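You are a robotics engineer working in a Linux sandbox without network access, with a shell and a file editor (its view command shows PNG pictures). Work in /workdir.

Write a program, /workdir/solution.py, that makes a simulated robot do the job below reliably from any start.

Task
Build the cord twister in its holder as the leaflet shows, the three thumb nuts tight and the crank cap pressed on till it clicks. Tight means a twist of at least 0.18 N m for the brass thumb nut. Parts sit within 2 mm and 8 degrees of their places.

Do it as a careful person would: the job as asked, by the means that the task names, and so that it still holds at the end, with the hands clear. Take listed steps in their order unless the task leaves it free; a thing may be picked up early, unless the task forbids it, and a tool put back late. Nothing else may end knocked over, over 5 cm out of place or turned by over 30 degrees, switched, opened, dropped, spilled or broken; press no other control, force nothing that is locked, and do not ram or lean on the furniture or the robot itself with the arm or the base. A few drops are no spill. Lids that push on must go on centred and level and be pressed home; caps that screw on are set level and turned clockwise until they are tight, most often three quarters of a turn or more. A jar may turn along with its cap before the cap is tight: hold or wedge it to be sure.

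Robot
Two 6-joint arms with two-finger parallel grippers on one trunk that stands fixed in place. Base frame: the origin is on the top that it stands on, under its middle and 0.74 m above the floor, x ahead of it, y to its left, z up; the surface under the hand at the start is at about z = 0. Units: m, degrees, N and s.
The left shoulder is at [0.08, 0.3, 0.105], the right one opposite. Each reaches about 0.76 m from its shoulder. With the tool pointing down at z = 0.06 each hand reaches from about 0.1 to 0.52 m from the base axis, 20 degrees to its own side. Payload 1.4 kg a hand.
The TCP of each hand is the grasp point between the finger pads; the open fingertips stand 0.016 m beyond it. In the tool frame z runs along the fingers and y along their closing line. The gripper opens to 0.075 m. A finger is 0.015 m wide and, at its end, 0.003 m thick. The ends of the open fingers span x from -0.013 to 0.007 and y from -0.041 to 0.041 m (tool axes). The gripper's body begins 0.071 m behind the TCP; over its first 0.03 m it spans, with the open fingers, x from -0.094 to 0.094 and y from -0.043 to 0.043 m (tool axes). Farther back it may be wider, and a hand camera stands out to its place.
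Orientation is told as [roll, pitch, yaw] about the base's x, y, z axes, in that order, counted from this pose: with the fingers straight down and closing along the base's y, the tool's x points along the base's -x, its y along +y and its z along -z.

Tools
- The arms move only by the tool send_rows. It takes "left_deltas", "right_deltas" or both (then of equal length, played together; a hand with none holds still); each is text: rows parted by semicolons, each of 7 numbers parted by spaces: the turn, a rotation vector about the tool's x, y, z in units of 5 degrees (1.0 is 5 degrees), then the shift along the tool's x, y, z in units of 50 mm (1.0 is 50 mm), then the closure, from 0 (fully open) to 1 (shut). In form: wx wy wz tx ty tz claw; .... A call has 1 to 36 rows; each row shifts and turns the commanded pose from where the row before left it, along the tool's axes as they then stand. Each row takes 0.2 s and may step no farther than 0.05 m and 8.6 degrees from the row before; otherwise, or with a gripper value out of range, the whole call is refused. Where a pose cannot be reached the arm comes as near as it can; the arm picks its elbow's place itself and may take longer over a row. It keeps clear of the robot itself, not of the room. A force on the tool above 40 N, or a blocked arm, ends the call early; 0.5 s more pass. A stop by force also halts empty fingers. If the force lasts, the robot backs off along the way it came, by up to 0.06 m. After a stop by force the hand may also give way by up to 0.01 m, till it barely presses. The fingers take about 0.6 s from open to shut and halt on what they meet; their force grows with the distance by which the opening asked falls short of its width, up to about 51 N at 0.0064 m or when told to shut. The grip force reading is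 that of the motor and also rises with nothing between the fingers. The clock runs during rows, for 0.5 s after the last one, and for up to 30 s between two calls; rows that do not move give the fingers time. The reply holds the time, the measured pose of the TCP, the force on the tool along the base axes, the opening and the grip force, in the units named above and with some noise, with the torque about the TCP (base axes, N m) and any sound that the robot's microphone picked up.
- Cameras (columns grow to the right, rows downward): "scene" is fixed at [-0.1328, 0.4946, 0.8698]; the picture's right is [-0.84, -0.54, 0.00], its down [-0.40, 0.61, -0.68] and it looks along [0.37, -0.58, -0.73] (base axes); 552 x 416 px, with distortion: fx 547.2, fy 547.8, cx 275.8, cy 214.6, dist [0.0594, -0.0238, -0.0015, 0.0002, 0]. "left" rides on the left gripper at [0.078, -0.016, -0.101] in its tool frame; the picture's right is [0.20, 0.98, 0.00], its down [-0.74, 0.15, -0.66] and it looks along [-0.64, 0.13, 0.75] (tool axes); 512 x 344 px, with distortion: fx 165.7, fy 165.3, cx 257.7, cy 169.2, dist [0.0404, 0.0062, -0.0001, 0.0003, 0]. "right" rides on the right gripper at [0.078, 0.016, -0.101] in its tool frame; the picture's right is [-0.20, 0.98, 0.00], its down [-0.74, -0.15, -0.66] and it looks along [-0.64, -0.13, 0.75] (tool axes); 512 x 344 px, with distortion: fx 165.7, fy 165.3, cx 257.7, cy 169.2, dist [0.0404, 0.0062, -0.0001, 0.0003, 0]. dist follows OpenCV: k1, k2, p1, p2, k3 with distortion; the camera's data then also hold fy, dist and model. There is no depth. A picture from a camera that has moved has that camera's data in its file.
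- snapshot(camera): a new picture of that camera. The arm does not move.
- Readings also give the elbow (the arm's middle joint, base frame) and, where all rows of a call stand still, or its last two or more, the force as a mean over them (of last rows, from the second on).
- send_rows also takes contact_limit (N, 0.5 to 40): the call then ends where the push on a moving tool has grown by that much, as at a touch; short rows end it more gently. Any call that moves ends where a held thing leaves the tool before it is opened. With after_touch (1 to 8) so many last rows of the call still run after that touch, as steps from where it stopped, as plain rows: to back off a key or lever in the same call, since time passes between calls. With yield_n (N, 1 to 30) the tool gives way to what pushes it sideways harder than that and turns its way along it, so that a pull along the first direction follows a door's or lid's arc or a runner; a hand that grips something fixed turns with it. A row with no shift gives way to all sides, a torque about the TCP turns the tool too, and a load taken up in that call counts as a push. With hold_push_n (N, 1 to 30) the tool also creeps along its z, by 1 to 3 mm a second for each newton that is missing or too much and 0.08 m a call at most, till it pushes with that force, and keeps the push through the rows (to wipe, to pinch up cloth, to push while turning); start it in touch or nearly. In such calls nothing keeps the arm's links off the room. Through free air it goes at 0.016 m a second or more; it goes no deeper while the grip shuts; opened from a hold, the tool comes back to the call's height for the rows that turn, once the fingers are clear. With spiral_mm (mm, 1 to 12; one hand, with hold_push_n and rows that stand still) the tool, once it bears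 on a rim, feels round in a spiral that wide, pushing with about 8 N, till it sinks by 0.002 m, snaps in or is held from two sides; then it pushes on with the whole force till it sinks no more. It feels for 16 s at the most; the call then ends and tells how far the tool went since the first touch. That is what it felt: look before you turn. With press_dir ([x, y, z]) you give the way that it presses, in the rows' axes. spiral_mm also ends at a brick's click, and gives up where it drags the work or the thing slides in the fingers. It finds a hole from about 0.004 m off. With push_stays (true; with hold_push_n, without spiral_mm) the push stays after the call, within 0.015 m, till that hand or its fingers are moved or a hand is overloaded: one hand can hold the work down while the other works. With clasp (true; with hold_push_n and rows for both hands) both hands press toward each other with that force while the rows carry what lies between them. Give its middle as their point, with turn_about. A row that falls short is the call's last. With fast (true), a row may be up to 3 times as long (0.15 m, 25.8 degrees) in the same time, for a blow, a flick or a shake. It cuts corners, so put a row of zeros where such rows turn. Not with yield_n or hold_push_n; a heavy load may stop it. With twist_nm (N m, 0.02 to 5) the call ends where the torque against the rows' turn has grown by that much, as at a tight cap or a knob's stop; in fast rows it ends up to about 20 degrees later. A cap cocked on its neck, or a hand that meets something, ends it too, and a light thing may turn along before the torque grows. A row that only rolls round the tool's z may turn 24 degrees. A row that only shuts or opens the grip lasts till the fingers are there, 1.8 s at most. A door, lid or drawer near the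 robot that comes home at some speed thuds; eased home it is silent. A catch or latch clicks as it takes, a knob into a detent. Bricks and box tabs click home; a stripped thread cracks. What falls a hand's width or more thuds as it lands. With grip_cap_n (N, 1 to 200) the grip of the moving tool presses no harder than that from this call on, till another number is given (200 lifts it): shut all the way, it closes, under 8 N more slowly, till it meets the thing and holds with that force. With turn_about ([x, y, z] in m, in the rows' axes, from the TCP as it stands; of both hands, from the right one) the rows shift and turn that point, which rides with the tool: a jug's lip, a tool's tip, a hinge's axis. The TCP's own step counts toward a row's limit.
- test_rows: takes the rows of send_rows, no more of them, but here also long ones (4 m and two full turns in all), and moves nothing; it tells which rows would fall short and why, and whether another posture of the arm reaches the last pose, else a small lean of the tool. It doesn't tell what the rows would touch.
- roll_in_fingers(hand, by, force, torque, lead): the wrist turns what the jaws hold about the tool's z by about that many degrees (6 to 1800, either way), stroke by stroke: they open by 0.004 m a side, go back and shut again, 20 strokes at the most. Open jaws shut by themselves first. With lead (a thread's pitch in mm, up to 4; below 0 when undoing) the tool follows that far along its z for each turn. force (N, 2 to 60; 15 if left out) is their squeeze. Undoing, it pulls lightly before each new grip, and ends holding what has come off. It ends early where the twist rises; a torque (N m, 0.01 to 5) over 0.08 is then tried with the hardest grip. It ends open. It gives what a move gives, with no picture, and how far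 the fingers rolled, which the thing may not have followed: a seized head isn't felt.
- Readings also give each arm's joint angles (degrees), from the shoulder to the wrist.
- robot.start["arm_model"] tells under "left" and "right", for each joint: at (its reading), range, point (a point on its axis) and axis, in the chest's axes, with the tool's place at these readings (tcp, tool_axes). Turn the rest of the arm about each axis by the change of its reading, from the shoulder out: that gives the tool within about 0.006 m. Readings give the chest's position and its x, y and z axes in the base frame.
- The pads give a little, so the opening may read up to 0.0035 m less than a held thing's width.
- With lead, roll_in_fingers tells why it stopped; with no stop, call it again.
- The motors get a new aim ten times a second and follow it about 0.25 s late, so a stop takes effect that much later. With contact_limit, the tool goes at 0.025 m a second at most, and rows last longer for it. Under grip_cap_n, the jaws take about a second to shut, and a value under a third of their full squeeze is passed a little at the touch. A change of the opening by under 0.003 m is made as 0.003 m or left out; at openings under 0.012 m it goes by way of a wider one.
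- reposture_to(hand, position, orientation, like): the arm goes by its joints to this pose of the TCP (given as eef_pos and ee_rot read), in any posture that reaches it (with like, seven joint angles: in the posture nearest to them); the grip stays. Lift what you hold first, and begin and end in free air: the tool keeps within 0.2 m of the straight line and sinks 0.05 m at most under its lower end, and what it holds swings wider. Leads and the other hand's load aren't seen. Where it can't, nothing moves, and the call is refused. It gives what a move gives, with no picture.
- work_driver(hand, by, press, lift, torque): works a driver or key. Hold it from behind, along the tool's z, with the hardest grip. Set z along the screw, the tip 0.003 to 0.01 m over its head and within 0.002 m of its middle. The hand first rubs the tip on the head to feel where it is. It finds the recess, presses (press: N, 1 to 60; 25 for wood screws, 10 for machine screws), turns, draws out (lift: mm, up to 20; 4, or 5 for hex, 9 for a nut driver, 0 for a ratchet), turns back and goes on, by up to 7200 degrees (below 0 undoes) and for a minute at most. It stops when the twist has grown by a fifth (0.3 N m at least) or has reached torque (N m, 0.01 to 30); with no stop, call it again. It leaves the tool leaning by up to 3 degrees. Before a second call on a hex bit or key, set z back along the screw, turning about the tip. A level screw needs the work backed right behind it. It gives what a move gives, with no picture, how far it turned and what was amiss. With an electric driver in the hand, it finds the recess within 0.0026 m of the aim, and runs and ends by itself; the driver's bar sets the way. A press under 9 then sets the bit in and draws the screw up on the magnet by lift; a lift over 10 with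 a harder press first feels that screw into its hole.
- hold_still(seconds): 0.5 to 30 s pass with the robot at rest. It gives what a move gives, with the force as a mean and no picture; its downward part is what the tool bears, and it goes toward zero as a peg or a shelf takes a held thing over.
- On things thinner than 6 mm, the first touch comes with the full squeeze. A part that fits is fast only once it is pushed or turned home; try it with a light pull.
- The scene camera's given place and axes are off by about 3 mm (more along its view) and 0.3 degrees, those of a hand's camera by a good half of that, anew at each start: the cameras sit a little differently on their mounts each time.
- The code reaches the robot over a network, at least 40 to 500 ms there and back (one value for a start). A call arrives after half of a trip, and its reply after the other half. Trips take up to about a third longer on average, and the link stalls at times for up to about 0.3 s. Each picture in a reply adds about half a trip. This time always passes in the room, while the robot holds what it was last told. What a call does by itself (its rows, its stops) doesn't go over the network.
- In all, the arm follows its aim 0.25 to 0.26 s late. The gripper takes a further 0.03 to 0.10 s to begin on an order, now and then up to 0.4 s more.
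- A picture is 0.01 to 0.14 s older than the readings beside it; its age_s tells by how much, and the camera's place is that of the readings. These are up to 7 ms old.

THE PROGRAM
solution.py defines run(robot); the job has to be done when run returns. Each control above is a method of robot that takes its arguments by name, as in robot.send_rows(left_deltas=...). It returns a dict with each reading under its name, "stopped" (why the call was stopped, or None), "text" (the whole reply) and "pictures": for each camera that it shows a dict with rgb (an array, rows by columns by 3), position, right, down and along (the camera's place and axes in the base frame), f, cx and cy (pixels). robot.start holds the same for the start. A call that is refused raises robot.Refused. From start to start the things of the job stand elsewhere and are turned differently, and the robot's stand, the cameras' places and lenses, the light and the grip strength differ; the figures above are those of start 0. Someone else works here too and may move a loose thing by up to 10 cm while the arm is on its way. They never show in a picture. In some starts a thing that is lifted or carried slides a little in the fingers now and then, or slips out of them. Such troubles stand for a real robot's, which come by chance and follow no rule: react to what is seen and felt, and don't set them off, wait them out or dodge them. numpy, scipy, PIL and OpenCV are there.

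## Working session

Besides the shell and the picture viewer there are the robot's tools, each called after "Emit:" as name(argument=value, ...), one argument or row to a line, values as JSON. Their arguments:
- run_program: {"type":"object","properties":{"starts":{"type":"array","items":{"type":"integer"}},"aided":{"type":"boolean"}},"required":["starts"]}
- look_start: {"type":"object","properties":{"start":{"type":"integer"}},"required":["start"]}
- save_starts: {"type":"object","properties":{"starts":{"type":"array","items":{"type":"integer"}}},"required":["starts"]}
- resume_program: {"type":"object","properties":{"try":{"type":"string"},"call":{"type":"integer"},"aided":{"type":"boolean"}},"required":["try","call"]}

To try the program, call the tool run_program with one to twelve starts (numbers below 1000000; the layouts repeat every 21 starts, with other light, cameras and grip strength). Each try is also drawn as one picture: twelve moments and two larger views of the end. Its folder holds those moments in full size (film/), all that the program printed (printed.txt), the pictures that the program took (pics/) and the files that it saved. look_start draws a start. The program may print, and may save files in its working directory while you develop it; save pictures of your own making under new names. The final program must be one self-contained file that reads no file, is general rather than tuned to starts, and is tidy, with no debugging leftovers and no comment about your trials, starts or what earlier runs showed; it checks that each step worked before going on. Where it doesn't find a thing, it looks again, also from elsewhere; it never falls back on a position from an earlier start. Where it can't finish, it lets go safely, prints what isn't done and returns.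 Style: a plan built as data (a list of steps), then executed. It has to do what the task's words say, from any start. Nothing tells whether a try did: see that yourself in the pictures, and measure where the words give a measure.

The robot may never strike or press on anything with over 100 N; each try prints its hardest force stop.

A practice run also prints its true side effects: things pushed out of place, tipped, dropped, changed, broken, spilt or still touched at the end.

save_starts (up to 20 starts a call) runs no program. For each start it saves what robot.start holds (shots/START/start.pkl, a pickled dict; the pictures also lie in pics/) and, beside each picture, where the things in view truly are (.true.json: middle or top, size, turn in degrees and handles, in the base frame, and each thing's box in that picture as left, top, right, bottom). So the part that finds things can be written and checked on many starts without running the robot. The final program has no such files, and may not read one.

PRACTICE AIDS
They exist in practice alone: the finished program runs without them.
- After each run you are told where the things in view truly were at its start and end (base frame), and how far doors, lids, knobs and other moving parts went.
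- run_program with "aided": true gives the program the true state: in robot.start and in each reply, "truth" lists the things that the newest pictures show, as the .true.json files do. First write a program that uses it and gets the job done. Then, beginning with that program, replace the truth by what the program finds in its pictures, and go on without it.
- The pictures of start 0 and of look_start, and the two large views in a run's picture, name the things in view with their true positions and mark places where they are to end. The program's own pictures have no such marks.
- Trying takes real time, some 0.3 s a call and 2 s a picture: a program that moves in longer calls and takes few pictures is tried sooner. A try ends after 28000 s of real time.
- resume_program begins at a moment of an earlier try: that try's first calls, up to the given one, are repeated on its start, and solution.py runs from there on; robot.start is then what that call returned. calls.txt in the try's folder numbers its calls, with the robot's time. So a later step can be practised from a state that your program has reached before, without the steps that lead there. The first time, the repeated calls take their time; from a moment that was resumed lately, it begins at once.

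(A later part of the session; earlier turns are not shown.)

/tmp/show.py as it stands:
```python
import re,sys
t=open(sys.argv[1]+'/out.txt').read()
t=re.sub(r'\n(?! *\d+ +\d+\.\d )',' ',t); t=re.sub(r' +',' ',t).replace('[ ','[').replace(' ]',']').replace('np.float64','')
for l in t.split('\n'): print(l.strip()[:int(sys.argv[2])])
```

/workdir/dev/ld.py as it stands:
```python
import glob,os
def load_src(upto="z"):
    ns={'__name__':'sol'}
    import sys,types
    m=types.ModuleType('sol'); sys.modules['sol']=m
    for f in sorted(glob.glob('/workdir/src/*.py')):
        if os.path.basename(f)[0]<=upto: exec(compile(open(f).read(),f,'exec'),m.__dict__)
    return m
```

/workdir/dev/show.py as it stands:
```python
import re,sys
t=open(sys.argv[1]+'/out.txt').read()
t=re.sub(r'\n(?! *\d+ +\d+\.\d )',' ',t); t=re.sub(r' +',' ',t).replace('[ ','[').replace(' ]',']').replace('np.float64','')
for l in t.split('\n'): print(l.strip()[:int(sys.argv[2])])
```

```bash
cd /workdir; python dev/show.py runs/041_start37 150 | grep -v ' miss \|open_end\| search 3 ' | awk '{k=$3" "$4" "$5" "$6" "$7; if(!(k in s) || s[k]<2) print; s[k]++}' | head -70; python dev/show.py runs/041_start32 100 | awk '$1>=650 && $1<=700'
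```

```text
0 0.0 STEP s0 survey the table cpu0
75 161.3 STEP s1 find the parts cpu17
84 223.1 inspect cap[-80 -14 40] t36 s0.37 -> cap[-87 -5 16] t0 s0.47 T[-43.9 0.8 -0.8] t0 7s
84 223.1 search 34 82s new ['cover[95 -195 14] t0 s0.81', 'nut[149 -15 8] t0 s0.84', 'spacer[157 27 14] t179 s0.87', 'drive[-142 230 21] t0 s0.73', 's
84 223.1 STEP s2 lift the paddle off parts under it cpu100
84 223.1 cost cap[-87 -5 16] t0 s0.47 0 False 20.0
84 223.1 cost cap[-87 -5 16] t0 s0.47 1 False 20.0
84 223.1 STEP s3 clear the holder cpu105
84 223.1 STEP s4 paddle in its holder cpu110
84 223.1 STEP s5 bush 1 cpu110
84 223.1 PLAN bush[-167 325 9] t0 s0.81 right c0.9 g17 o31 [-0. -0. 26.] leans 0 0 to [36 0 51] t0 direct 1s
93 250.5 grasp ov0.75 open15.4 f58 [-0. -0. -0.]
94 252.2 HOME h94
96 256.9 measure [-0.6 0.3 -0.4 -0. -0.9 -0.] sd [0.8 0.4 1.1] off [0.5 0.5 0.5] T[-0.1 0.2 -1.2] t0 0s
109 270.8 confirm ov0.89 T[-0. 1. 0.3] t0
109 270.8 STEP s6 bush 2 cpu112
109 270.8 PLAN bush[115 82 9] t0 s0.77 right c0.9 g17 o31 [-0. -0. 26.] leans 0 0 to [-18 31 51] t0 direct 1s
117 283.7 grasp ov0.73 open15.4 f58 [0.1 1.2 -0.]
118 285.2 HOME h118
120 291.0 measure [-0.1 0.1 0.4 0. -0.6 -0.] sd [0.7 0.4 1.1] off [-0.4 0.2 0.5] T[0.4 -0.3 0.1] t0 0s
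168 361.8 measure [-0.1 0. 0.1 0. -0.7 -0.] sd [0.7 0.4 1.1] off [0.4 0. 0.7] T[0.9 -1.3 -0.7] t1 0s
216 432.2 measure [-0.3 0.2 0.2 -0. -1.2 -0.] sd [0.7 0.4 1.1] off [0.2 -0.4 0.7] T[0.8 -0.7 -0.8] t1 0s
260 498.3 TROUBLE bush 2: a brass bush did not find its seat
263 505.6 measure [-0.2 0.1 -0.1 0. -0.5 0.] sd [0.7 0.4 1.2] off [0.2 0.5 0.4] T[0.2 -0.4 -0.9] t2 0s
269 512.3 laid bush[-147 -261 9] t2 s0.71 True T[-0.7 0.6 0.2] t0
269 512.3 PLAN bush[-147 -261 9] t2 s0.71 right c0.9 g17 o31 [-0. -0. 26.] leans 2 0 to [-18 31 51] t0 direct 1s
277 526.5 grasp ov0.63 open15.4 f58 [2.8 -1.7 -0.1]
278 528.2 HOME h278
280 535.1 measure [-0.7 0.4 0.2 -0. -1.8 0.] sd [0.7 0.4 1.1] off [0.5 -0.8 0.6] T[-0.1 -1.4 0.9] t2 0s
329 607.2 measure [-0.3 0.2 0.1 -0. -0.8 -0.] sd [0.7 0.4 1.1] off [0. -0.6 0.5] T[-1.3 -0.1 1.] t0 0s
378 680.0 measure [-0.4 -0.1 0.1 -0. -1. -0.] sd [0.7 0.5 1.1] off [0.5 -0.2 0.6] T[-0.3 -1.4 0.1] t1 0s
422 745.3 TROUBLE bush 2: a brass bush did not find its seat
425 752.4 measure [0.1 -0.2 -0.1 0. 0. 0.] sd [0.4 0.7 1.2] off [0. 0. -0.] T[-0.1 0.1 0.2] t2 0s
431 758.6 laid bush[-212 126 9] t1 s0.47 False T[-0.2 0.1 0.] t0
435 766.0 inspect bush[-212 126 9] t1 s0.47 -> bush[-212 126 9] t0 s0.80 T[0.4 0.1 0.3] t0 1s
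435 766.0 PLAN bush[-212 126 9] t0 s0.80 right c0.9 g17 o31 [-0. -0. 26.] leans 0 0 to [-18 31 51] t0 direct 1s
444 778.7 grasp ov0.69 open15.4 f58 [-0.2 0.6 -0.]
445 780.3 HOME h445
447 784.6 measure [0.1 -0. 0.5 -0. -1.2 -0.] sd [0.7 0.4 1.1] off [0.1 -0.5 0.7] T[0.8 -0.9 -0.5] t1 0s
494 853.5 measure [0.1 -0.1 -0.1 -0.1 -0.3 -0.] sd [0.7 0.4 1.2] off [0.4 -1.4 0.1] T[0.2 -0.6 -0.7] t2 0s
541 922.7 measure [-0.1 0. -0.1 -0. -0.6 -0.] sd [0.7 0.4 1.2] off [0.7 -1.3 0.4] T[0.3 -0.4 -0.1] t2 0s
588 996.0 measure [0. 0.1 0. -0. -0.2 -0.] sd [0.4 0.7 1.2] off [0. -0. 0.] T[-0.5 0.9 -0.2] t2 0s
594 1002.6 laid bush[-198 148 9] t1 s0.47 False T[-0.9 0.9 0.3] t0
598 1014.2 inspect bush[-198 148 9] t1 s0.47 -> bush[-197 148 9] t0 s0.78 T[-0.2 0.7 0.3] t0 2s
598 1014.2 PLAN bush[-197 148 9] t0 s0.78 right c1.1 g17 o31 [-0. -0. 26.] leans 0 0 to [-18 31 51] t0 direct 1s
607 1027.8 grasp ov0.73 open15.6 f58 [-0.1 0.7 -0.]
608 1029.3 HOME h608
610 1034.4 measure [0.5 -0.2 1.1 -0. -0.4 -0.] sd [0.7 0.4 1.1] off [-0.3 0.4 0.7] T[0.5 -0.7 -0.7] t1 0s
658 1106.1 measure [-0. -0. 0.1 -0. -0.1 -0.] sd [0.7 0.4 1.1] off [1.1 -0.7 0.4] T[1.6 -0.3 -0.9] t1 0s
705 1175.8 measure [-0.2 0.2 0.2 -0.1 -0.2 -0.] sd [0.7 0.4 1.1] off [0.4 -1.5 -0.2] T[0.7 -0.4 -1.4] t1 0s
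752 1250.1 measure [-0.1 0.2 0.2 -0. -0.9 0.] sd [0.5 0.7 1.1] off [0. -0. -0.] T[-1.1 1. -1.4] t1 0s
758 1258.1 laid bush[14 171 53] t0 s0.47 False T[2.9 -13.2 0.2] t0
762 1267.2 inspect bush[14 171 53] t0 s0.47 -> bush[11 185 54] t0 s0.88 T[0.7 0.5 1.5] t0 1s
762 1267.2 PLAN bush[11 185 54] t0 s0.88 right c0.9 g17 o31 [-0. -0. 26.] leans 0 0 to [-18 31 51] t0 direct 2s
771 1283.9 grasp ov0.92 open15.4 f58 [-1. -0.5 0.]
772 1285.5 HOME h772
774 1290.8 measure [0.4 0.2 1.4 -0.1 -1.4 -0.] sd [0.7 0.4 1.1] off [-0.4 -0.4 0.3] T[0.6 -0.3 -1.3] t1 0s
821 1361.0 measure [-0. -0. -0. -0. -0.4 -0.] sd [0.7 0.4 1.1] off [0.5 -1.8 0.1] T[-0.2 -0.7 -1.2] t2 0s
868 1430.8 measure [-0. 0.1 -0.1 -0. -0.3 -0.] sd [0.7 0.4 1.1] off [0.8 -1.2 0.8] T[-0. -1. -0.3] t2 0s
915 1504.3 measure [0.1 0. 0.1 -0. -0.3 0.] sd [0.5 0.7 1.3] off [-0. 0. 0.] T[-0.4 1.3 -0.8] t3 0s
921 1512.4 laid bush[-187 114 9] t0 s0.47 False T[7.4 -11.1 0.3] t0
925 1519.2 inspect bush[-187 114 9] t0 s0.47 -> bush[-196 127 9] t0 s0.81 T[-0.6 2.2 0.3] t0 2s
925 1519.2 PLAN bush[-196 127 9] t0 s0.81 right c0.9 g17 o31 [-0. -0. 26.] leans 0 0 to [-18 31 51] t0 direct 1s
934 1532.2 grasp ov0.77 open15.6 f58 [-0.1 -1. -0.]
935 1533.9 HOME h935
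937 1537.1 measure [0.3 -0. 1. -0. -0.4 0.] sd [0.7 0.4 1.1] off [-0.8 -0.1 0.7] T[1.1 -0.7 -1.] t2 0s
984 1607.9 measure [-0. 0.2 0.2 -0. -0.7 -0.] sd [0.7 0.4 1.1] off [0. -1.1 0.4] T[0.8 -0.3 -1.3] t1 0s
1031 1678.5 measure [-0.1 0. -0.1 -0. -0.3 0.] sd [0.7 0.4 1.1] off [0.2 -1.4 0.5] T[0.5 0.2 -1.1] t1 0s
1078 1752.8 measure [-0.1 0. 0.2 0. -0.2 0.] sd [0.4 0.6 1.2] off [0. 0. 0.] T[-1.1 1.8 -2.1] t1 0s
1084 1761.8 laid bush[-141 139 9] t0 s0.47 False T[10.2 -21.5 0.3] t0
650 1653.7 measure [-0.6 0.1 -0.4 -0.1 -1.1 -0.] sd [0.4 0.7 1.1] off [-0.4 0.6 0.2] T[-0.7 0.2 0.] 
652 1655.6 miss [0.7 -3.2 13.8] T[-0.3 -0.3 0.1] t1
654 1657.2 miss [0.5 -0.9 12.3] T[-0.5 0. 0.6] t1
656 1660.2 miss [-0. -0.2 5.3] T[0.1 -0.3 -0.5] t1
659 1665.6 miss [0.4 -0.4 5.] T[-0.5 -0.4 0.3] t1
661 1669.2 miss [0.5 -0.3 5.2] T[-0.4 -0.4 -0.5] t1
663 1672.9 miss [0.4 0. 5.8] T[-0.6 -0. 0.1] t2
665 1676.5 miss [0.6 -0.1 5.4] T[-0.4 -0.2 -0.3] t2
667 1680.1 miss [0.4 0. 5.5] T[-0.5 -0.1 -0.3] t1
669 1683.8 miss [0.1 0. 5.9] T[0.1 -0. 0.2] t2
671 1687.5 miss [0. -0.1 6.2] T[0. -1.1 0.4] t2
673 1691.1 miss [-0.1 0.1 6.3] T[1. -0.9 0.5] t2
675 1694.7 miss [-0.1 -0.1 5.9] T[0.9 -1.1 0.2] t2
677 1698.3 miss [-0. 0.1 6.2] T[1. -0.9 -0.5] t2
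679 1701.9 miss [-1.9 0.1 8.] T[0.2 -1. 0.3] t2
681 1705.7 miss [-2.8 -0.2 8.1] T[0.3 -1.2 0.4] t1
683 1709.3 miss [-1.5 -0.6 8.] T[0.5 -0.6 0.2] t1
685 1712.9 miss [-0.9 -1.6 7.9] T[1.1 -0.6 0.2] t1
687 1716.6 miss [0.1 -0.2 4.9] T[1.2 -1.3 0.1] t1
690 1722.1 miss [0.7 -0.4 3.9] T[0.8 -0.5 0.2] t1
692 1725.7 miss [0.8 -0.4 4.1] T[0.8 -0.5 0.4] t1
694 1729.3 miss [0.7 -0.6 4.] T[0.7 0.3 0.2] t1
696 1733.1 miss [0.5 -0.7 3.5] T[0.6 0.1 -0.3] t0
699 1737.1 measure [-0.3 0.1 0.2 -0.1 -1. -0.] sd [0.4 0.7 1.1] off [1.1 -0.5 -0.3] T[0.7 0.4 0.2] t
```

```bash
cd /workdir; cat src/i_see.py src/g_paddle.py
```

```text
# ---------------------------------------------------------------- seeing the parts

def ramp(value, zero, one):
    return np.clip((value - zero) / (one - zero), 0, 1)


def likeness(rgb, white):
    """How much colours look like each of the parts' colours, from 0 to 1."""
    red, green, blue = np.moveaxis(rgb / white.astype(np.float32) + 0.03, -1, 0)
    warm, yellow = np.log(red / green), np.log(green / blue)
    tan, lime = yellow + warm, yellow - warm
    return np.stack([ramp(yellow, 0.45, 0.7) * ramp(lime, 0.2, 0.35) * ramp(green, 0.08, 0.16),
                     ramp(green + 0.5 * tan.clip(0), 0.82, 0.22) * ramp(tan, 0.75, 0.45) * ramp(lime, 0.25, 0.15),
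                     ramp(tan, 0.05, 0.11) * ramp(tan, 0.42, 0.3) * ramp(green, 0.3, 0.45) * ramp(lime, -0.04, 0.01),
                     ramp(warm, 0.55, 0.8), ramp(warm, -0.05, -0.13),
                     ramp(warm, 0.24, 0.38) * ramp(warm, 0.7, 0.55) * ramp(lime, 0.2, 0.08) * ramp(green, 0.75, 0.5),
                     ramp(tan, 0.15, 0.35) * ramp(lime, 0, 0.06), 0 * green], -1)


def edge_favour(view, sides):
    """Prefers edges that have the model's colours on the right sides."""
    rows, (left_colour, right_colour) = np.arange(len(sides)), sides.T

    def favour(left, right):
        change = likeness(left, view.white) - likeness(right, view.white)
        seen = np.maximum(change[rows, :, left_colour], -change[rows, :, right_colour])
        result = 0.15 + 0.85 * ramp(seen, 0.05, 0.5)
        result[((sides == STEEL) | (sides < 0)).all(1)] = 0.9
        result[(left_colour == right_colour) & (left_colour != STEEL)] = 0.6
        darker = ramp(right.sum(-1) / (left.sum(-1) + 1), 0.95, 0.7)
        return np.where(right_colour[:, None] == HOLE, darker, result)
    return favour


def teeth_equations(kind, frame, view, points, tangents, outward):
    """Like edge_equations for a gear's rim, which lies where its colour is used up on average."""
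    sight, radial = points - place(inverse(frame), view.eye), unit(points * (1, 1, 0))
    normals = unit(np.cross(sight, tangents)) * outward[:, None]
    smear = np.ptp(kind.lead.z) * np.abs(dot(sight, np.cross(UP, radial))) / (np.abs(sight[:, 2]) + 1e-6)
    inset = (2.4 * np.clip(1 - smear / 4.5, 0.2, 1) - 1.5) * dot(radial, normals)
    pixels = view.project(place(frame, points[:, None] + normals[:, None] * np.arange(-4, 4.1, 0.8)[:, None] * MM))
    rgb = sample(view.rgb, pixels)
    like, faded = likeness(rgb, view.white)[..., kind.lead.colour], 0.4 * norm(sight) / MM / view.focal[0]
    if kind.lead.colour == RED:
        warm = np.log((rgb[..., 0] + 4) / (rgb[..., 1] + 4))
        like, faded = ramp(warm, warm[:, -2:].mean(1, keepdims=True).clip(None, 0.4), max(np.median(warm[:, :2]), 0.6)), 1.7 * faded
    misses = (like.mean(1) - 0.5) * 8.8 + inset + faded
    support = view.shows(pixels).all(1) * np.clip(like[:, :2].mean(1) - like[:, -2:].mean(1), 0.05, 1)
    weight = np.sqrt(support) / 0.9
    return normals @ frame[:3, :3].T / MM * weight[:, None], misses * weight, support / (1 + (misses / 3) ** 2)


def part_equations(kind, frame, view, solids, tolerance):
    """Edge equations of a part in a view, the points they hold for, and how much edge was found and sought."""
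    local, tangents, sides = kind.outline(place(inverse(frame), view.eye))
    points, outward = place(frame, local), (sides[:, 0] >= 0) * 1.0 - (sides[:, 1] >= 0)
    toothed = (norm(local[:, :2]) > (kind.lead.radius - 2) * MM) & (kind.lead.teeth > 0)
    seen = view.shows(view.project(points)) & (view.local(points)[:, 2] > 0.02) & in_sight(view.blocks(solids), view.eye, points, 1.5 * MM)
    plain, toothed = np.flatnonzero(seen & ~toothed), np.flatnonzero(seen & toothed & (outward != 0))
    found = [edge_equations(view, points[plain], tangents[plain] @ frame[:3, :3].T, tolerance, edge_favour(view, sides[plain]))]
    if len(toothed):
        found.append(teeth_equations(kind, frame, view, local[toothed], tangents[toothed], outward[toothed]))
    (rows, misses, support), used = joined(found), np.r_[plain, toothed]
    outward[toothed] = 1
    weight = np.where(sides[used, 0] == sides[used, 1], 0.4, 1.0) * np.where((sides[used, 1] == HOLE) & (not kind.round), 1.5, 1)
    swell = outward[used] * norm(rows) * view.local(points[used])[:, 2] / view.focal[0]
    found = support @ weight ** 2 + 0.25 * (~seen).sum(), weight @ weight + (~seen).sum()
    return np.c_[rows, swell] * weight[:, None], misses * weight, points[used], np.array(found)


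def spread(shift, angle):
    return np.diag(np.r_[np.broadcast_to(shift, 3) * MM, np.broadcast_to(angle, 3) * DEG] ** 2)


def fit_edges(kind, frame, views, solids, tolerances, doubt=spread(8, 25)):
    """Moves a part until its edges lie on those in the views.

    Gives its frame, the share of its edges that were found, and the covariance of its heart's pose. Blur makes
    outlines swell or shrink a little, and several views never quite agree, so both are fitted too.
    """
    start = heart = frame @ pose(position=kind.heart)
    hold = np.diag(np.r_[np.full(7, 0.6 if kind.lead.teeth else 0.3), np.full(3 * len(views), 0.6 * MM if len(views) > 1 else 1e-6)] ** -2)
    hold[:6, :6] = np.linalg.inv(doubt)
    shifts = np.zeros((len(views), 3))
    for tolerance in tolerances:
        firm, push, found = hold.copy(), hold @ np.r_[difference(start, heart), 0, -shifts.ravel()], np.array([0, 1e-9])
        for k, view in enumerate(views):
            seen_at = shifted(heart, shifts[k]) @ pose(position=-kind.heart)
            rows, misses, points, share = part_equations(kind, seen_at, view, solids, tolerance)
            own = np.kron(np.eye(len(views))[k], rows[:, :3])
            rows = np.c_[rows[:, :3], np.cross(points - heart[:3, 3], rows[:, :3]), rows[:, 3], own]
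            firm, push, found = firm + rows.T @ rows, push + rows.T @ misses, found + share
        step = np.linalg.solve(firm, push)
        heart, shifts = nudged(heart, step[:6]), shifts + step[7:].reshape(-1, 3)
    return heart @ pose(position=-kind.heart), found[0] / found[1], np.linalg.inv(firm)[:6, :6]


def register(view, paddle, parts, solids):
    """Corrects where a view was taken from by the edges of the paddle and of the parts on it."""
    told, hold = view.pose, np.linalg.inv(2 * view.arm.doubt(view.q))
    for tolerance in (2.5, 1.6, 1, 0.6, 0.5):
        equations = [paddle_equations(view, paddle, view.blocks(solids), tolerance)]
        for part in parts:
            rows, misses, points, _ = part_equations(part.kind, part.frame, view, solids, tolerance)
            equations.append((np.c_[-rows[:, :3], np.cross(rows[:, :3], points - view.eye)], misses))
        rows, misses = joined(equations)
        view.pose = nudged(view.pose, np.linalg.solve(hold + rows.T @ rows, hold @ difference(told, view.pose) + rows.T @ misses))


def colour_patch(view, middle, radius, colour, solids):
    """Points across the line of sight, how far each is hidden, and how much it has a colour that the rim has not."""
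    steps = np.linspace(-1, 1, 21)
    across = np.stack(np.meshgrid(steps, steps, 0), -1).reshape(-1, 3)
    points = middle + radius * across @ shortest_turn(UP, middle - view.eye).T
    pixels, cover = view.project(points), first_hits(view.blocks(solids), view.eye, points).min(1)
    seen = view.shows(pixels) & (norm(across) < 1.05) & (cover > 1 - radius / norm(middle - view.eye))
    like, rim = likeness(sample(view.rgb, pixels[seen]), view.white)[:, colour], norm(across[seen]) > 0.85
    if rim.sum() > 8:
        floor = np.median(like[rim])
        like = ramp((like - floor) / max(np.percentile(like, 92) - floor, 0.3), 0.2, 0.6)
    return points[seen], cover[seen], like


def colour_overlap(kind, frames, views, solids):
    """For each frame, how well the part would cover just the patch of its colour in the views."""
    pieces, both, either = carried(kind.bulk, frames), np.zeros(len(frames)), 1e-9
    for view in views:
        points, cover, like = colour_patch(view, place(frames, kind.heart).mean(0), kind.girth, kind.lead.colour, solids)
        hits = first_hits(pieces, view.eye, points).reshape(len(points), *pieces.shape[:2])
        met, own = hits.min(2) < cover[:, None] + 0.015, kind.colours[hits.argmin(2)] == kind.lead.colour
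        both, either = both + like @ (met & own), either + (met & own).sum(0) + like @ ~met
    return both / either


def nearest_views(views, point, solids, count):
    """The closest views that show a point."""
    showing = [view for view in views if view.local(point)[2] > 0.03 and view.shows(view.project(point), 8)
               and in_sight(view.blocks(solids), view.eye, point[None], 4 * MM)[0]]
    return sorted(showing, key=lambda view: norm(view.eye - point))[:count]


def colour_votes(views, points, colours, solids, reach=0.4):
    """For each point, how much the views that show it agree that a patch of each colour is there."""
    total, count = np.zeros((len(points), len(colours))), np.zeros(len(points))
    for view in views:
        like = likeness(cv2.GaussianBlur(view.rgb.astype(np.float32), (0, 0), 0.8), view.white)
        like[..., CREAM] = cv2.erode(like[..., CREAM], np.ones((3, 3), np.uint8))
        for colour in (BLACK, CREAM, BROWN):
            like[..., colour] = cv2.morphologyEx(like[..., colour], cv2.MORPH_TOPHAT, np.ones((41, 41), np.uint8))
        coarse = np.stack(np.meshgrid(*(np.arange(0, size + 5, 5) for size in view.size)), -1)
        free = first_hits(view.blocks(solids), view.eye, view.eye + view.rays(coarse).reshape(-1, 3)).min(1).clip(0, 1)
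        near = np.flatnonzero((norm(points - view.eye) < reach) & (view.local(points)[:, 2] > 0.03))
        pixels, distance = view.project(points[near]), norm(points[near] - view.eye)
        weight = view.shows(pixels) * (distance < sample(free.reshape(coarse.shape[:2]), pixels / 5)) * np.minimum(1, 0.25 / distance) ** 3
        total[near] += weight[:, None] * sample(cv2.GaussianBlur(like, (0, 0), 1.5)[..., colours], pixels).reshape(len(near), len(colours))
        count[near] += weight
    return total / (count[:, None] + 1)


def colour_middle(point, colour, radius, views, solids):
    """Draws a point to the middle of the patches of a colour around it."""
    for _ in range(3):
        firm, push = 0.05 * np.eye(3), np.zeros(3)
        for view in views:
            points, _, like = colour_patch(view, point, radius, colour, solids)
            weight, sight = (len(points) / 350) ** 4 * min(1, like.sum() / 60), unit(point - view.eye)
            firm += weight * (np.eye(3) - np.outer(sight, sight))
            push += weight * like @ (points - point) / (like.sum() + 1e-6)
        point = point + np.linalg.solve(firm, push)
    return point


def tilt_of(frame):
    return angle_between(frame[:3, 2], UP)


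def postures(kind):
    """Ways in which a kind of part may lie about, in families that differ only by their heading."""
    tilts = [axis_turn(1, tilt * DEG) for tilt in kind.rests + kind.leans]
    tilts += [axis_turn(0, roll * DEG) for roll in (90, -90) if kind is CRANK]
    count = 25 if kind in (CRANK, PINION, COVER) else 12
    return [spins(1 if kind.round and abs(tilt[2, 2]) > 0.999 else count)[:, :3, :3] @ tilt for tilt in tilts]


def at_rest(kind, frame, solids):
    """The nearest frame in which a part would lie freely on the flat thing under it."""
    heart, axis = place(frame, kind.heart), frame[:3, 2]
    tilt = min(np.radians(kind.rests), key=lambda rest: abs(rest - tilt_of(frame)))
    rotation = shortest_turn(axis, math.cos(tilt) * UP + math.sin(tilt) * unit(axis * (1, 1, 0) + 1e-9 * EX)) @ frame[:3, :3]
    rested = pose(rotation, heart - rotation @ kind.heart)
    lowest = place(rested, kind.points)[:, 2].min()
    above = heart * (1, 1, 0) + max(heart[2] + 10 * MM, 20 * MM) * UP
    return shifted(rested, (above[2] - min(first_hits(solids, above, above[None] - UP).min(), above[2]) - lowest) * UP)


def appraised(kind, frame, views, solids, tolerances, doubt=spread(8, 25)):
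    """A loose part fitted to the views, with a score for its edges, its colours and its resting on something."""
    frame, edges, _ = fit_edges(kind, frame, views, solids, tolerances, doubt)
    gaps = signed_distance(solids, place(frame, kind.points)).min(1)
    gap = gaps.min()
    if kind in (BUSH, PINION, DRIVE) and tilt_of(frame) < 15 * DEG:
        gap = min(abs(gap), abs(gaps[kind.points[:, 2] >= kind.stem].min()))
    overlap = colour_overlap(kind, frame[None], views, solids)[0]
    return Part(kind, frame, (edges + overlap) / 2 * (0.4 + 0.6 * ramp(abs(gap), 9 * MM, MM)))


def recognise(kind, point, views, solids, tries=4):
    """The best fit of a kind of part to the patch of its colour at a point."""
    fits = [Part(kind, pose(position=point - kind.heart), 0)]
    if len(views) < 2:
        return fits[0]
    if kind is COVER:
        rested = at_rest(kind, pose(position=point), solids)
        point = place(fit_edges(kind, rested, views, solids, (8, 6, 4, 2.5), spread((20, 20, 2), 2))[0], kind.heart)
    else:
        point = colour_middle(point, kind.lead.colour, kind.girth, views, solids)
    guesses = []
    for turns in postures(kind):
        frames = pose(turns, point - turns @ kind.heart)
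        rough = colour_overlap(kind, frames, views[:4], solids)
        guesses += [(rough[k], frames[k]) for k in np.argsort(-rough)[:None if kind.size > 0.025 else 1] if rough[k] > 0.2]
    guesses.sort(key=lambda guess: -guess[0])
    if kind.size > 0.025:
        quick = [(rough, *fit_edges(kind, frame, views[:3], solids, (3, 1.5), spread(2, 10))) for rough, frame in guesses]
        guesses = sorted(((rough / 4 + edges, frame) for rough, frame, edges, _ in quick), key=lambda guess: -guess[0])
    for _, frame in guesses[:tries]:
        fits.append(appraised(kind, frame, views, solids, (2.5, 2, 1.5, 1, 0.6)))
        rested = at_rest(kind, fits[-1].frame, solids)
        if angle_between(rested[:3, 2], fits[-1].frame[:3, 2]) < 20 * DEG:
            fits.append(appraised(kind, rested, views, solids, (2, 1.5, 1, 0.6), spread((3, 3, 0.05), (0.05, 0.05, 10))))
            fits[-1].score += 0.02
    return max(fits, key=lambda fit: fit.score)


def open_end(frame, views, solids):
    """Above zero if the views show the cap's hole at the lower end of its frame, below zero if at the upper."""
    total = 0
    for height, outward in ((0, -1), (CAP.height, 1)):
        middle = place(frame, height * UP)
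        for view in views:
            facing = outward * frame[:3, 2] @ unit(view.eye - middle)
            rings = [view.project(place(frame, circle(radius * MM, 16, height * UP)[0])) for radius in (0.6, 1.6, 5.3)]
            if facing > 0.45 and view.shows(rings[2]).all() and in_sight(view.blocks(solids), view.eye, middle[None], MM)[0]:
                inner, rim = np.mean(sample(view.rgb, np.array(rings[:2]))), np.median(sample(view.rgb, rings[2]))
                total -= outward * facing * np.clip(math.log((rim + 5) / (inner + 5)) - 0.15, -0.15, 0.3) * min(1, 0.15 / norm(view.eye - middle)) ** 2
    return total


def identify(colour, point, views, solids):
    """The part of a colour that best explains what the views show at a point."""
    views = nearest_views(views, point, solids, 6)
    part = max((recognise(kind, point, views, solids) for kind in KINDS if kind.lead.colour == colour), key=lambda part: part.score)
    if part.kind is CAP and open_end(part.frame, views, solids) < 0:
        part.frame = part.frame @ pose(TOOL_DOWN, CAP.height * UP)
    return part


def colour_leads(views, points, colours, solids, most=12):
    """The points at which the views agree best on each colour: (vote, colour, point), best first."""
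    leads = []
    for colour, votes in zip(colours, colour_votes(views, points, colours, solids).T):
        radius = min(kind.girth for kind in KINDS if kind.lead.colour == colour)
        for _ in range(most):
            vote, point = votes.max(), points[votes.argmax()]
            if vote < 0.08:
                break
            peak = norm(points - point) < radius
            for _ in range(4):
                point = np.average(points, 0, (norm(points - point) < radius) * ramp(votes, 0.6 * vote, vote) + 1e-12)
            leads.append((vote, colour, point))
            votes[peak | (norm((points - point) * (1, 1, 0.5)) < radius + 5 * MM)] = 0
    return sorted(leads, key=lambda lead: -lead[0])


def lying_places(frame, solids, supports):
    """A grid of the points at which the heart of a loose part may be."""
    grid = place(frame, level_grid((-0.29, 0.3), (-0.37, 0.355), 4 * MM)).reshape(-1, 3)
    layers = (grid + height * MM * UP for height in range(6, 125, 6))
    near = (layer[signed_distance(supports, layer).min(1) < 31 * MM] for layer in layers)
    return np.concatenate([layer[signed_distance(solids, layer).min(1) > 3 * MM] for layer in near])


def tooth_phase(kind, frame, views, solids):
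    """The angle of one of a gear's teeth in its frame, and how clearly the teeth were seen."""
    gear, angles = kind.lead, np.arange(0, 2 * math.pi, 2 * math.pi / kind.lead.teeth / 12)
    total = 0
    for view in views:
        for inset in (1.0, 1.8, 2.6):
            points = place(frame, (heading(angles) * (gear.radius - inset) + gear.z[1] * UP) * MM)
            pixels = view.project(points)
            seen = (view.shows(pixels) & in_sight(np.r_[view.blocks(solids), kind.solids(frame)], view.eye, points, MM)).reshape(-1, 12).all(1)
            red, green, blue = np.log(sample(view.rgb, pixels) + 8).T
            waves = ((red - green if gear.colour == RED else 2 * blue - red) * np.exp(1j * gear.teeth * angles)).reshape(-1, 12).sum(1)
            total += (waves / (np.abs(waves) + 0.1))[seen].sum()
    return np.angle(total) / gear.teeth, abs(total) / (3 * gear.teeth * len(views))


# ---------------------------------------------------------------- the paddle and its holder

DECK, DECK_RADIUS = 59, 68
BUSH_HOLES = 36 * heading(np.radians([0, 120, -120]))[:, :2]
STUDS = 52 * heading(np.radians([60, -60, 180]))[:, :2]
RACK_SPOTS = np.array([(15, 167, 44), (15, 222, 44)])
TABLE = block(WORLD, (-200, 900), (-900, 900), (-100, 0))
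DECK_HOLES = [(at, 6) for at in BUSH_HOLES] + [((0, 0), 4.2)]


def mosaic(views, grid, channel):
    """The mean of a colour measure over the views that show each point of a grid."""
    total, count = np.zeros(grid.shape[:-1]), np.zeros(grid.shape[:-1])
    for view in views:
        pixels = view.project(grid)
        weight = view.shows(pixels) * (view.local(grid)[..., 2] > 0) / norm(grid - view.eye) ** 4
        total += weight * channel(sample(view.rgb, pixels))
        count += weight
    return (total / np.maximum(count, 1e-9)).astype(np.float32)


def find_paddle(views, lowest=DECK - 18, askew=28):
    """The paddle's frame, found as a light wooden disc with holes; and how well it matches."""
    step = 3 * MM
    patch = level_grid((-27 * step, 27.5 * step), (-27 * step, 27.5 * step), step) / MM
    best = -1, None
    for height in np.arange(lowest, DECK + 19, 6) * MM:
        grid = level_grid((0.14, 0.56), (-0.5, 0.3), step, height) if askew < 90 else level_grid((0, 0.65), (-0.65, 0.5), step, height)
        wood = mosaic(views, grid, lambda image: image[..., 0] - image[..., 2])
        for yaw in np.radians(np.arange(-askew, askew + 1, 4)):
            at = (patch @ axis_turn(2, yaw))[..., :2]
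            light = np.maximum(np.clip((DECK_RADIUS - norm(at)) / 4 + 0.5, 0, 1), (at[..., 0] < 0) & (np.abs(at[..., 1]) < 15))
            holes = sum(np.clip((radius - norm(at - middle)) / 4 + 0.5, 0, 1) for middle, radius in DECK_HOLES)
            match = cv2.matchTemplate(wood, (light - 2 * holes).astype(np.float32), cv2.TM_CCOEFF_NORMED)
            i, j = np.unravel_index(match.argmax(), match.shape)
            if match[i, j] > best[0]:
                best = match[i, j], flat_pose(*grid[i + 27, j + 27, :2], yaw, height - DECK * MM)
    return best[1], best[0]


def holder_solids(frame):
    legs = [block(frame @ flat_pose(0, 0, angle), (58, 79), (-9.5, 9.5), (10, 56)) for angle in np.radians([60, -60, 150, -150])]
    return legs + [block(frame, (-125, 90), (-85, 85), (0, 10)), block(frame, (-122, -100), (-26, 26), (10, DECK))]


def room_solids(frame):
    """The robot's own stand, the leaflets and the neighbouring kits."""
    leaflets = frame @ pose(axis_turn(1, 29 * DEG), (0.18, 0, 0))
    feet = [solid for y in (300, -300) for solid in (post(WORLD, 48, (0, 140), (60, y)), block(WORLD, (22, 98), (y - 102, y + 102), (0, 8)))]
    return feet + [post(WORLD, 40, (0, 900)), post(WORLD, 65, (0, 45)),
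                   block(leaflets, (0, 100), (-295, 228), (0, 400)), block(leaflets, (0, 100), (410, 900), (0, 400)),
                   block(frame, (-120, 160), (360, 460), (0, 8)), block(frame, (-120, 160), (367, 455), (0, 30)),
                   block(frame, (-110, 165), (476, 900), (0, 60)), block(frame, (-100, 150), (500, 900), (0, 170)),
                   block(frame, (-130, 300), (-900, -375), (0, 35)), block(frame, (170, 300), (-900, -400), (0, 400))]


def paddle_edges(frame):
    """Points and tangents of the edges of the paddle's top; the wood lies to their left."""
    rim = circle(DECK_RADIUS * MM, 90, (0, 0, DECK * MM))
    pieces = [[column[rim[0][:, 0] > -64 * MM] for column in rim]]
    for at, radius in DECK_HOLES:
        points, tangents = circle(radius * MM, 16, np.array([*at, DECK - 0.3]) * MM)
        pieces.append((points, -tangents))
    for side in (1, -1):
        pieces.append(polyline(np.array([(-72, 15 * side, DECK), (-112, 15 * side, DECK)])[::side] * MM, 5 * MM))
    points, tangents = joined(pieces)
    return place(frame, points), tangents @ frame[:3, :3].T


def paddle_equations(view, frame, solids, tolerance):
    """Equations for a nudge of the view that puts the paddle's edges where the picture shows them."""
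    points, tangents = paddle_edges(frame)
    seen = in_sight(solids, view.eye, points) & (view.local(points)[:, 2] > 0.03) & (norm(points - view.eye) < 0.36)
    seen &= view.shows(view.project(points))
    rows, misses, _ = edge_equations(view, points[seen], tangents[seen], tolerance, darkening)
    return np.c_[-rows, np.cross(rows, points[seen] - view.eye)], misses
```

```bash
cd /workdir; p(){ python dev/show.py runs/041_start$1 100 | awk -v a=$2 -v b=$3 '$1>=a && $1<=b' | cut -d' ' -f1,3- | sed 's/ miss//' | tr '\n' '|' ; echo; echo; }; p 47 376 389; p 47 419 480; p 47 493 506; p 37 96 109; p 37 120 168; p 37 280 329; p 32 977 998
```

```text
376 measure [-0.2 -0. 0.4 -0.1 -1.7 -0.] sd [0.6 0.7 1.1] off [-0.6 0.9 0.3] T[-0.2 0.3 0.5] |378 [1.6 -0.3 16.8] T[0.5 -0.2 0.] t2|380 [0. -1.2 11.6] T[-0.1 -0. -0.2] t2|382 [0.1 -0.5 1.4] T[-0.1 0.7 -0.3] t2|385 [0. -0.1 -0.5] T[-0.2 1.1 -0.2] t1|389 confirm ov0.88 T[-0.1 1.1 0.3] t0|389 STEP s6 bush 2 cpu296|389 PLAN bush[-266 67 9] t0 s0.75 left c1.0 g17 o31 [-7. -0. 24.] leans 37 37 to [-149 167 0]|

419 measure [-0.4 0.2 0.1 -0. -2.5 0.] sd [0.7 0.6 1.1] off [0.4 -0.4 0.1] T[1.3 -0.4 -0.4] t|421 [1. 2.1 15.7] T[1.1 0.4 -0.] t4|423 [0.4 -0.3 14.6] T[0.4 -0. -0.1] t4|425 [0.5 -0.1 5.1] T[0.6 0.1 -0.7] t3|428 [0.9 0.2 4.5] T[1. -0.5 -0.2] t4|430 [0.7 0.5 4.7] T[0.8 -0.2 -0.] t3|432 [0.8 0.2 4.7] T[0.9 -0.5 -0.1] t4|434 [0.8 -0. 4.9] T[0.8 -0.7 -0.8] t3|436 [0.7 0.6 5.1] T[0.8 -0.2 -0.7] t3|438 [-1.1 1.9 7.7] T[1. -0.8 -0.] t3|440 [-1.4 1.8 7.7] T[0.7 -0.9 -0.] t3|442 [-1.1 -0.6 7.3] T[0.9 -0.3 -0.4] t3|444 [-1.2 -0.1 7.5] T[0.9 -0.8 -0.3] t3|446 [-1. -1. 7.5] T[1.1 -0.7 -0.3] t3|448 [-1.1 -0.6 7.5] T[1. -0.3 -0.3] t3|450 [-1.6 0.7 7.4] T[1.5 -0. -0.3] t3|452 [-0.4 1.9 7.6] T[0.8 -0.8 -0.2] t3|454 [0.4 -0.1 5.2] T[1.6 -0.9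 -0.6] t4|456 [1.7 -2. 7.7] T[0.8 -0.7 -0.1] t4|458 [0.4 0. 5.] T[1.6 -0.7 -0.7] t4|460 [1.7 -2.2 7.7] T[0.8 -0. -0.] t4|462 [0.6 -0.2 4.8] T[0.7 -0. 0.] t3|464 [1.2 -2.1 7.7] T[1.3 -0.9 -0.] t3|467 measure [0.9 0.1 0.5 -0. 1.8 -0.] sd [0.7 0.5 1.2] off [-0.1 -1.2 -0.4] T[1.6 0.3 -1.2] t|469 [0.9 2.4 17.6] T[2.1 -0.4 -1.2] t5|471 [1.6 1.5 16.1] T[1.7 -0.3 -0.7] t5|473 [1.1 0.7 1.6] T[1.2 -0.1 -1.1] t5|476 [-0.6 -0.6 0.] T[-0.4 -1.3 -0.7] t6|480 confirm ov0.86 T[1.1 -0.8 0.3] t0|480 STEP s7 bush 3 cpu306|480 PLAN bush[-212 169 9] t0 s0.74 right c0.9 g17 o31 [-0. -0. 26.] leans 0 0 to [-18 -31 51]|

493 measure [0.2 0.1 0.2 0. -0.6 -0.] sd [0.6 0.5 1.] off [0.2 0.6 -0.1] T[1.7 0. -1.7] t1 0s|495 [1.6 0.8 16.8] T[1.5 -0.5 -2.] t0|497 [0.5 -0.2 11.9] T[1.4 -0.4 -1.8] t0|499 [0.2 -0.5 -0.3] T[1.1 0.3 -1.] t1|502 [-0.9 0.8 -0.5] T[-0.1 1.6 -1.3] t0|506 confirm ov0.87 T[0.9 0.8 0.3] t0|506 STEP s8 pinion 1 cpu308|506 PLAN pinion[-235 7 16] t72 s0.77 right c-0.4 g28 o42 [-38. -0. 30.] leans 15 5 to [-190 1|

96 measure [-0.6 0.3 -0.4 -0. -0.9 -0.] sd [0.8 0.4 1.1] off [0.5 0.5 0.5] T[-0.1 0.2 -1.2] t0|98 [-0.5 1.8 15.5] T[0.3 -0.3 -1.3] t1|100 [0.7 0.2 14.9] T[0.6 0.1 -0.9] t1|102 [0.6 -0.5 0.6] T[0.6 0.4 -1.1] t1|105 [-0.4 -0.2 -0.9] T[-0.4 0.7 -0.7] t1|109 confirm ov0.89 T[-0. 1. 0.3] t0|109 STEP s6 bush 2 cpu112|109 PLAN bush[115 82 9] t0 s0.77 right c0.9 g17 o31 [-0. -0. 26.] leans 0 0 to [-18 31 51] t0 |

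120 measure [-0.1 0.1 0.4 0. -0.6 -0.] sd [0.7 0.4 1.1] off [-0.4 0.2 0.5] T[0.4 -0.3 0.1] t0 |122 [-0.2 1.4 15.8] T[0.6 0.4 -0.9] t0|124 [0.4 0.4 13.6] T[0.2 -0.5 -0.2] t0|126 [-0. -0.4 4.4] T[-0.1 -0.3 -0.4] t0|129 [-0. -0.4 4.4] T[-0.1 -0.3 -0.4] t1|131 [-0. -0.4 4.2] T[-0.1 -0.3 -0.6] t0|133 [-0.1 -0.4 4.5] T[-0.1 -0.3 -0.2] t1|135 [-0.1 -0.3 4.3] T[-0.2 -0.2 -0.4] t1|137 [-0.1 -0.3 4.] T[-0.2 -0.2 -0.7] t0|139 [-0.2 -0.2 4.3] T[-0.3 -0.1 -0.4] t1|141 [-0.2 0. 4.8] T[-0.3 0.2 -0.9] t1|143 [-0.2 0. 4.9] T[-0.3 0.2 -0.9] t1|145 [-0.2 0.1 5.1] T[-0.3 0.3 -0.7] t1|147 [-0.2 0.1 4.8] T[-0.3 0.2 0.] t1|149 [-0.2 0. 4.1] T[-0.4 0.2 -0.6] t0|151 [-0.1 0.3 4.8] T[-0.3 -0.5 0.] t1|153 [-0.2 0.2 4.4] T[-0.4 -0.6 -0.3] t1|155 [-0.2 0.1 4.2] T[-0.4 0.3 -0.6] t1|157 [-0.2 0. 3.7] T[-0.4 0.2 -0.] t1|159 [-0.2 0.2 3.5] T[0.5 -0.7 -0.3] t1|161 [-0.3 0. 3.1] T[0.4 -0.9 -0.6] t1|163 [-0.3 0.1 3.5] T[0.5 -0.8 -0.2] t1|165 [-0.3 0. 3.9] T[0.5 -0.9 -0.8] t1|168 measure [-0.1 0. 0.1 0. -0.7 -0.] sd [0.7 0.4 1.1] off [0.4 0. 0.7] T[0.9 -1.3 -0.7] t1 0s|

280 measure [-0.7 0.4 0.2 -0. -1.8 0.] sd [0.7 0.4 1.1] off [0.5 -0.8 0.6] T[-0.1 -1.4 0.9] t2|282 [-0.6 3.2 14.8] T[-0. -0.8 1.] t0|284 [0.7 0.9 14.8] T[-0.6 -0.9 1.] t0|286 [-0.9 -0.5 4.6] T[-0. -1.5 0.8] t0|289 [-0.9 -0.5 4.5] T[0. -0.5 0.7] t0|291 [-0.9 -0.5 4.3] T[-0.9 -0.4 0.6] t0|293 [-0.8 -0.5 5.2] T[-0.8 -0.3 0.5] t1|295 [-0.8 -0.5 5.] T[-1.8 -0.3 0.3] t0|297 [1.6 1. 8.5] T[-1.7 -0.7 0.7] t0|299 [2.2 1.3 8.4] T[-2. -0.3 0.7] t0|301 [1.6 1. 8.4] T[-1.6 -0.7 0.6] t0|303 [-1. -0.4 4.9] T[-2. -0.1 0.2] t0|306 [-1. -0.4 4.9] T[-2. -0.2 0.1] t0|308 [-1. -0.4 5.2] T[-2. -0.1 0.5] t1|310 [-1. -0.4 5.1] T[-2. -0.1 0.3] t1|312 [-0.9 -0.4 5.5] T[-1.9 -0.1 0.8] t1|314 [-1. -0.1 5.6] T[-2. 0.1 0.8] t1|316 [-0.8 -0.1 6.2] T[-1.8 0.2 0.4] t1|318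 [1.9 1.3 8.5] T[-1.3 -0.3 0.7] t0|320 [1.2 2.6 8.5] T[-2.1 -0. 0.8] t0|322 [1.3 2.6 8.5] T[-2. 0. 0.7] t0|324 [1.3 2.9 8.4] T[-2. 0.2 0.7] t0|326 [1.1 2.8 8.4] T[-2.3 0.1 0.7] t0|329 measure [-0.3 0.2 0.1 -0. -0.8 -0.] sd [0.7 0.4 1.1] off [0. -0.6 0.5] T[-1.3 -0.1 1.] t0 |

977 measure [0. 0. 0.5 0. -1.7 0.] sd [0.6 0.5 1.4] off [0.7 -0.8 0.1] T[-0.3 0.4 0.3] t0 0s|979 [3.7 0.6 10.1] T[-0.2 0.4 0.3] t2|981 [1.4 1.5 10.9] T[0.6 0.4 0.1] t2|983 [-1.9 -0.6 7.9] T[0.2 0.4 0.2] t2|985 [-2.1 -0.4 8.] T[0. 0.6 0.2] t2|987 [-1.8 1.3 8.] T[0.4 0.3 0.2] t1|989 [-1.1 -0.2 7.2] T[0.1 0.8 -0.5] t1|991 [-0.3 -0.3 3.4] T[0.9 0.7 -0.3] t2|994 [-0.1 0.2 -0.8] T[1.2 1.1 -0.5] t1|998 confirm ov0.88 T[-0.9 -0.1 0.3] t0|998 STEP s6 bush 2 cpu383|998 PLAN bush[-182 -105 9] t2 s0.73 right c0.8 g17 o31 [-0. -0. 26.] leans 2 0 to [-18 31 51]|
```

```bash
cd /workdir; sed -n 1,60p dev/off2.py; grep -n "class Rec" -A25 dev/*.py | head -50
```

```text
"offline benches from saved surveys"
import sys,os,glob;sys.path.insert(0,'/workdir/dev')
import ld;sol=ld.load_src();from sol import *
from rec import *
np.set_printoptions(precision=2,suppress=True,linewidth=200)
U6=np.array([MM]*3+[DEG]*3)
NAMES=('brass bush','pinion spindle','spacer','drive gear','gear cover','twister crank','brass thumb nut','crank cap'); KIND=dict(zip(NAMES,(BUSH,PINION,SPACER,DRIVE,COVER,CRANK,NUT,CAP)))
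def zoom(v,k,box=None,gamma=1):
    x0,y0,x1,y1=box or (0,0,*v.size)
    M=np.array([[k,0,-k*x0],[0,k,-k*y0]],float); im=cv2.warpAffine(v.rgb[...,::-1],M,(int((x1-x0)*k),int((y1-y0)*k)),flags=cv2.INTER_CUBIC)
    if gamma!=1: im=(255*(im/255.)**gamma).astype(np.uint8)
    def dots(P,c=(0,255,0),r=0):
        for p in (v.project(P)-[x0,y0])*k: cv2.circle(im,(int(round(p[0])),int(round(p[1]))),r or int(im.shape[0]>300),c,-1)
    return im,dots
def around(v,p,size,out=300,gamma=1):
    c=v.project(p); h=size/2*v.focal[0]/v.local(p)[2]
    return zoom(v,(out+.01)/(2*h),(c[0]-h,c[1]-h,c[0]+h,c[1]+h),gamma)
def sheet(ims,n,path='/workdir/tmp/a.png'):
    ims=list(ims); ims+=[0*ims[0]]*(-len(ims)%n); cv2.imwrite(path,np.vstack([np.hstack(ims[i:i+n]) for i in range(0,len(ims),n)]))
def draw(v,kind,F,size=None,out=200,gamma=.7,more=()):
    im,d=around(v,place(F,kind.middle),size or 2.6*kind.size+.006,out,gamma); P,T,s=kind.outline(place(inverse(F),v.eye)); d(place(F,P))
    for k,G in more: d(place(G,k.outline(place(inverse(G),v.eye))[0]),(0,0,255))
    return im
def true_frame(origin): return origin@inverse(flat_pose(.348,round((origin[1,3]+.005)/.05)*.05-.005,0))
def truth_frame(kind,t,M):
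    R=axis_turn(2,np.radians(t['yaw']))@axis_turn(0,np.radians(t['tilt'])); P=kind.points; c=(P.min(0)+P.max(0))/2
    F=M@pose(R,np.array(t['centre'])-R@c)
    return F@flat_pose(0,0,90*DEG) if kind is COVER else F
def true_parts(truth,M): return [Part(KIND[t['name']],truth_frame(KIND[t['name']],t,M)) for t in truth if t['name'] in KIND and 'centre' in t]
def dump(b,path):
    pickle.dump(dict(start=b.start,errors=[a.errors for a in b.arms],tint=[a.tint for a in b.arms],origin=b.origin,rack=b.rack,room=b.room,supports=b.supports,
        views=[freeze(v) for v in b.views],parts=[(p.kind.name,p.frame,p.score,p.seated,p.inspected) for p in b.parts],truth=b.truth),open(path,'wb'))
def undump(path,robot=None,views=True):
    D=pickle.load(open(path,'rb'))
    class R: start=D['start']
    b=Bench(R); A={a.side:a for a in b.arms}; b.start=D['start']; K={k.name:k for k in KINDS+(PADDLE,)}
    for a,e,t in zip(b.arms,D['errors'],D['tint']): a.errors=e; a.tint=t; a.q=PARKED[a.side]; a.command=a.told_pose(a.q)
    b.origin,b.rack,b.room,b.supports,b.truth=(D[k] for k in('origin','rack','room','supports','truth')); b.views=[thaw(d,sol,A) for d in D['views']] if views else []
    b.parts=[Part(K[n],*r) for n,*r in D['parts']]; b.paddle=b.parts[0]; b.M=true_frame(b.origin); return b
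def convert(run):
    D=pickle.load(open('/workdir/runs/'+run+'/data.pkl','rb'))
    class R: start=D['start']
    b=Bench(R); A={a.side:a for a in b.arms}; V=[thaw(d,sol,A) for d in D['views']]; b.start={k:v for k,v in D['start'].items() if k!='pictures'}
    for v in V: v.pose=v.arm.camera(v.q); v.arm_solids=np.zeros((0,16)); v.__dict__.pop('white',None)
    b.views=V[:24]; b.find_origin(); b.views=V
    for v in V[24:]: v.pose=v.arm.camera(v.q)
    b.anchor(Survey(b.arms,b.views),(2,1.5,1,.7,.6,.5,.4)); b.find_boards()
    b.truth=list({(t['name'],tuple(np.round(np.array(t['centre'])/.003))):t for v in V for t in getattr(v,'truth',None) or [] if 'centre' in t}.values())
    dump(b,'/workdir/tmp/bench_%s.pkl'%run.split('start')[1])
dev/rec.py:4:class Rec:
dev/rec.py-5-    def __init__(s,robot):
dev/rec.py-6-        s.r=robot; s.start=robot.start; s.Refused=robot.Refused; s.f=open('out.txt','w',buffering=1); s.n=0; s.truth=robot.start.get('truth'); s.t=0; s.calls=[]
dev/rec.py-7-    def log(s,*a): print('%4d %6.1f'%(s.n,s.t),*a,file=s.f)
dev/rec.py-8-    def __getattr__(s,name):
dev/rec.py-9-        def call(**kw):
dev/rec.py-10-            r=getattr(s.r,name)(**kw); s.n+=1; s.t=r.get('t',s.t)
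dev/rec.py-11-            if r.get('truth'): s.truth=r['truth']
dev/rec.py-12-            ex=[l for l in r['text'].split('\n') if not l.startswith(('t:','left_','right_','chest','right joints','left joints','taken'))]
dev/rec.py-13-            if ex or r['stopped']: s.log('   !',name,{k:v for k,v in kw.items() if 'deltas' not in k},r['stopped'],ex)
dev/rec.py-14-            s.calls.append((s.n,name,kw,{k:v for k,v in r.items() if k not in('pictures','truth')}))
dev/rec.py-15-            return r
dev/rec.py-16-        return call
dev/rec.py-17-def freeze(v):
dev/rec.py-18-    d={k:x for k,x in v.__dict__.items() if k not in('arm','rgb','open')}; d['side']=v.arm.side if v.arm else None
dev/rec.py-19-    import cv2; d['png']=cv2.imencode('.png',v.rgb)[1]; d['open']=np.packbits(v.open); return d
dev/rec.py-20-def thaw(d,sol,arms=None):
dev/rec.py-21-    import cv2; v=sol.View.__new__(sol.View); v.__dict__.update({k:x for k,x in d.items() if k!='png'}); v.rgb=cv2.imdecode(d['png'],1)
dev/rec.py-22-    v.open=np.unpackbits(d['open']).reshape(v.rgb.shape[:2]).astype(bool); v.arm=arms and arms[d['side']]; return v
```

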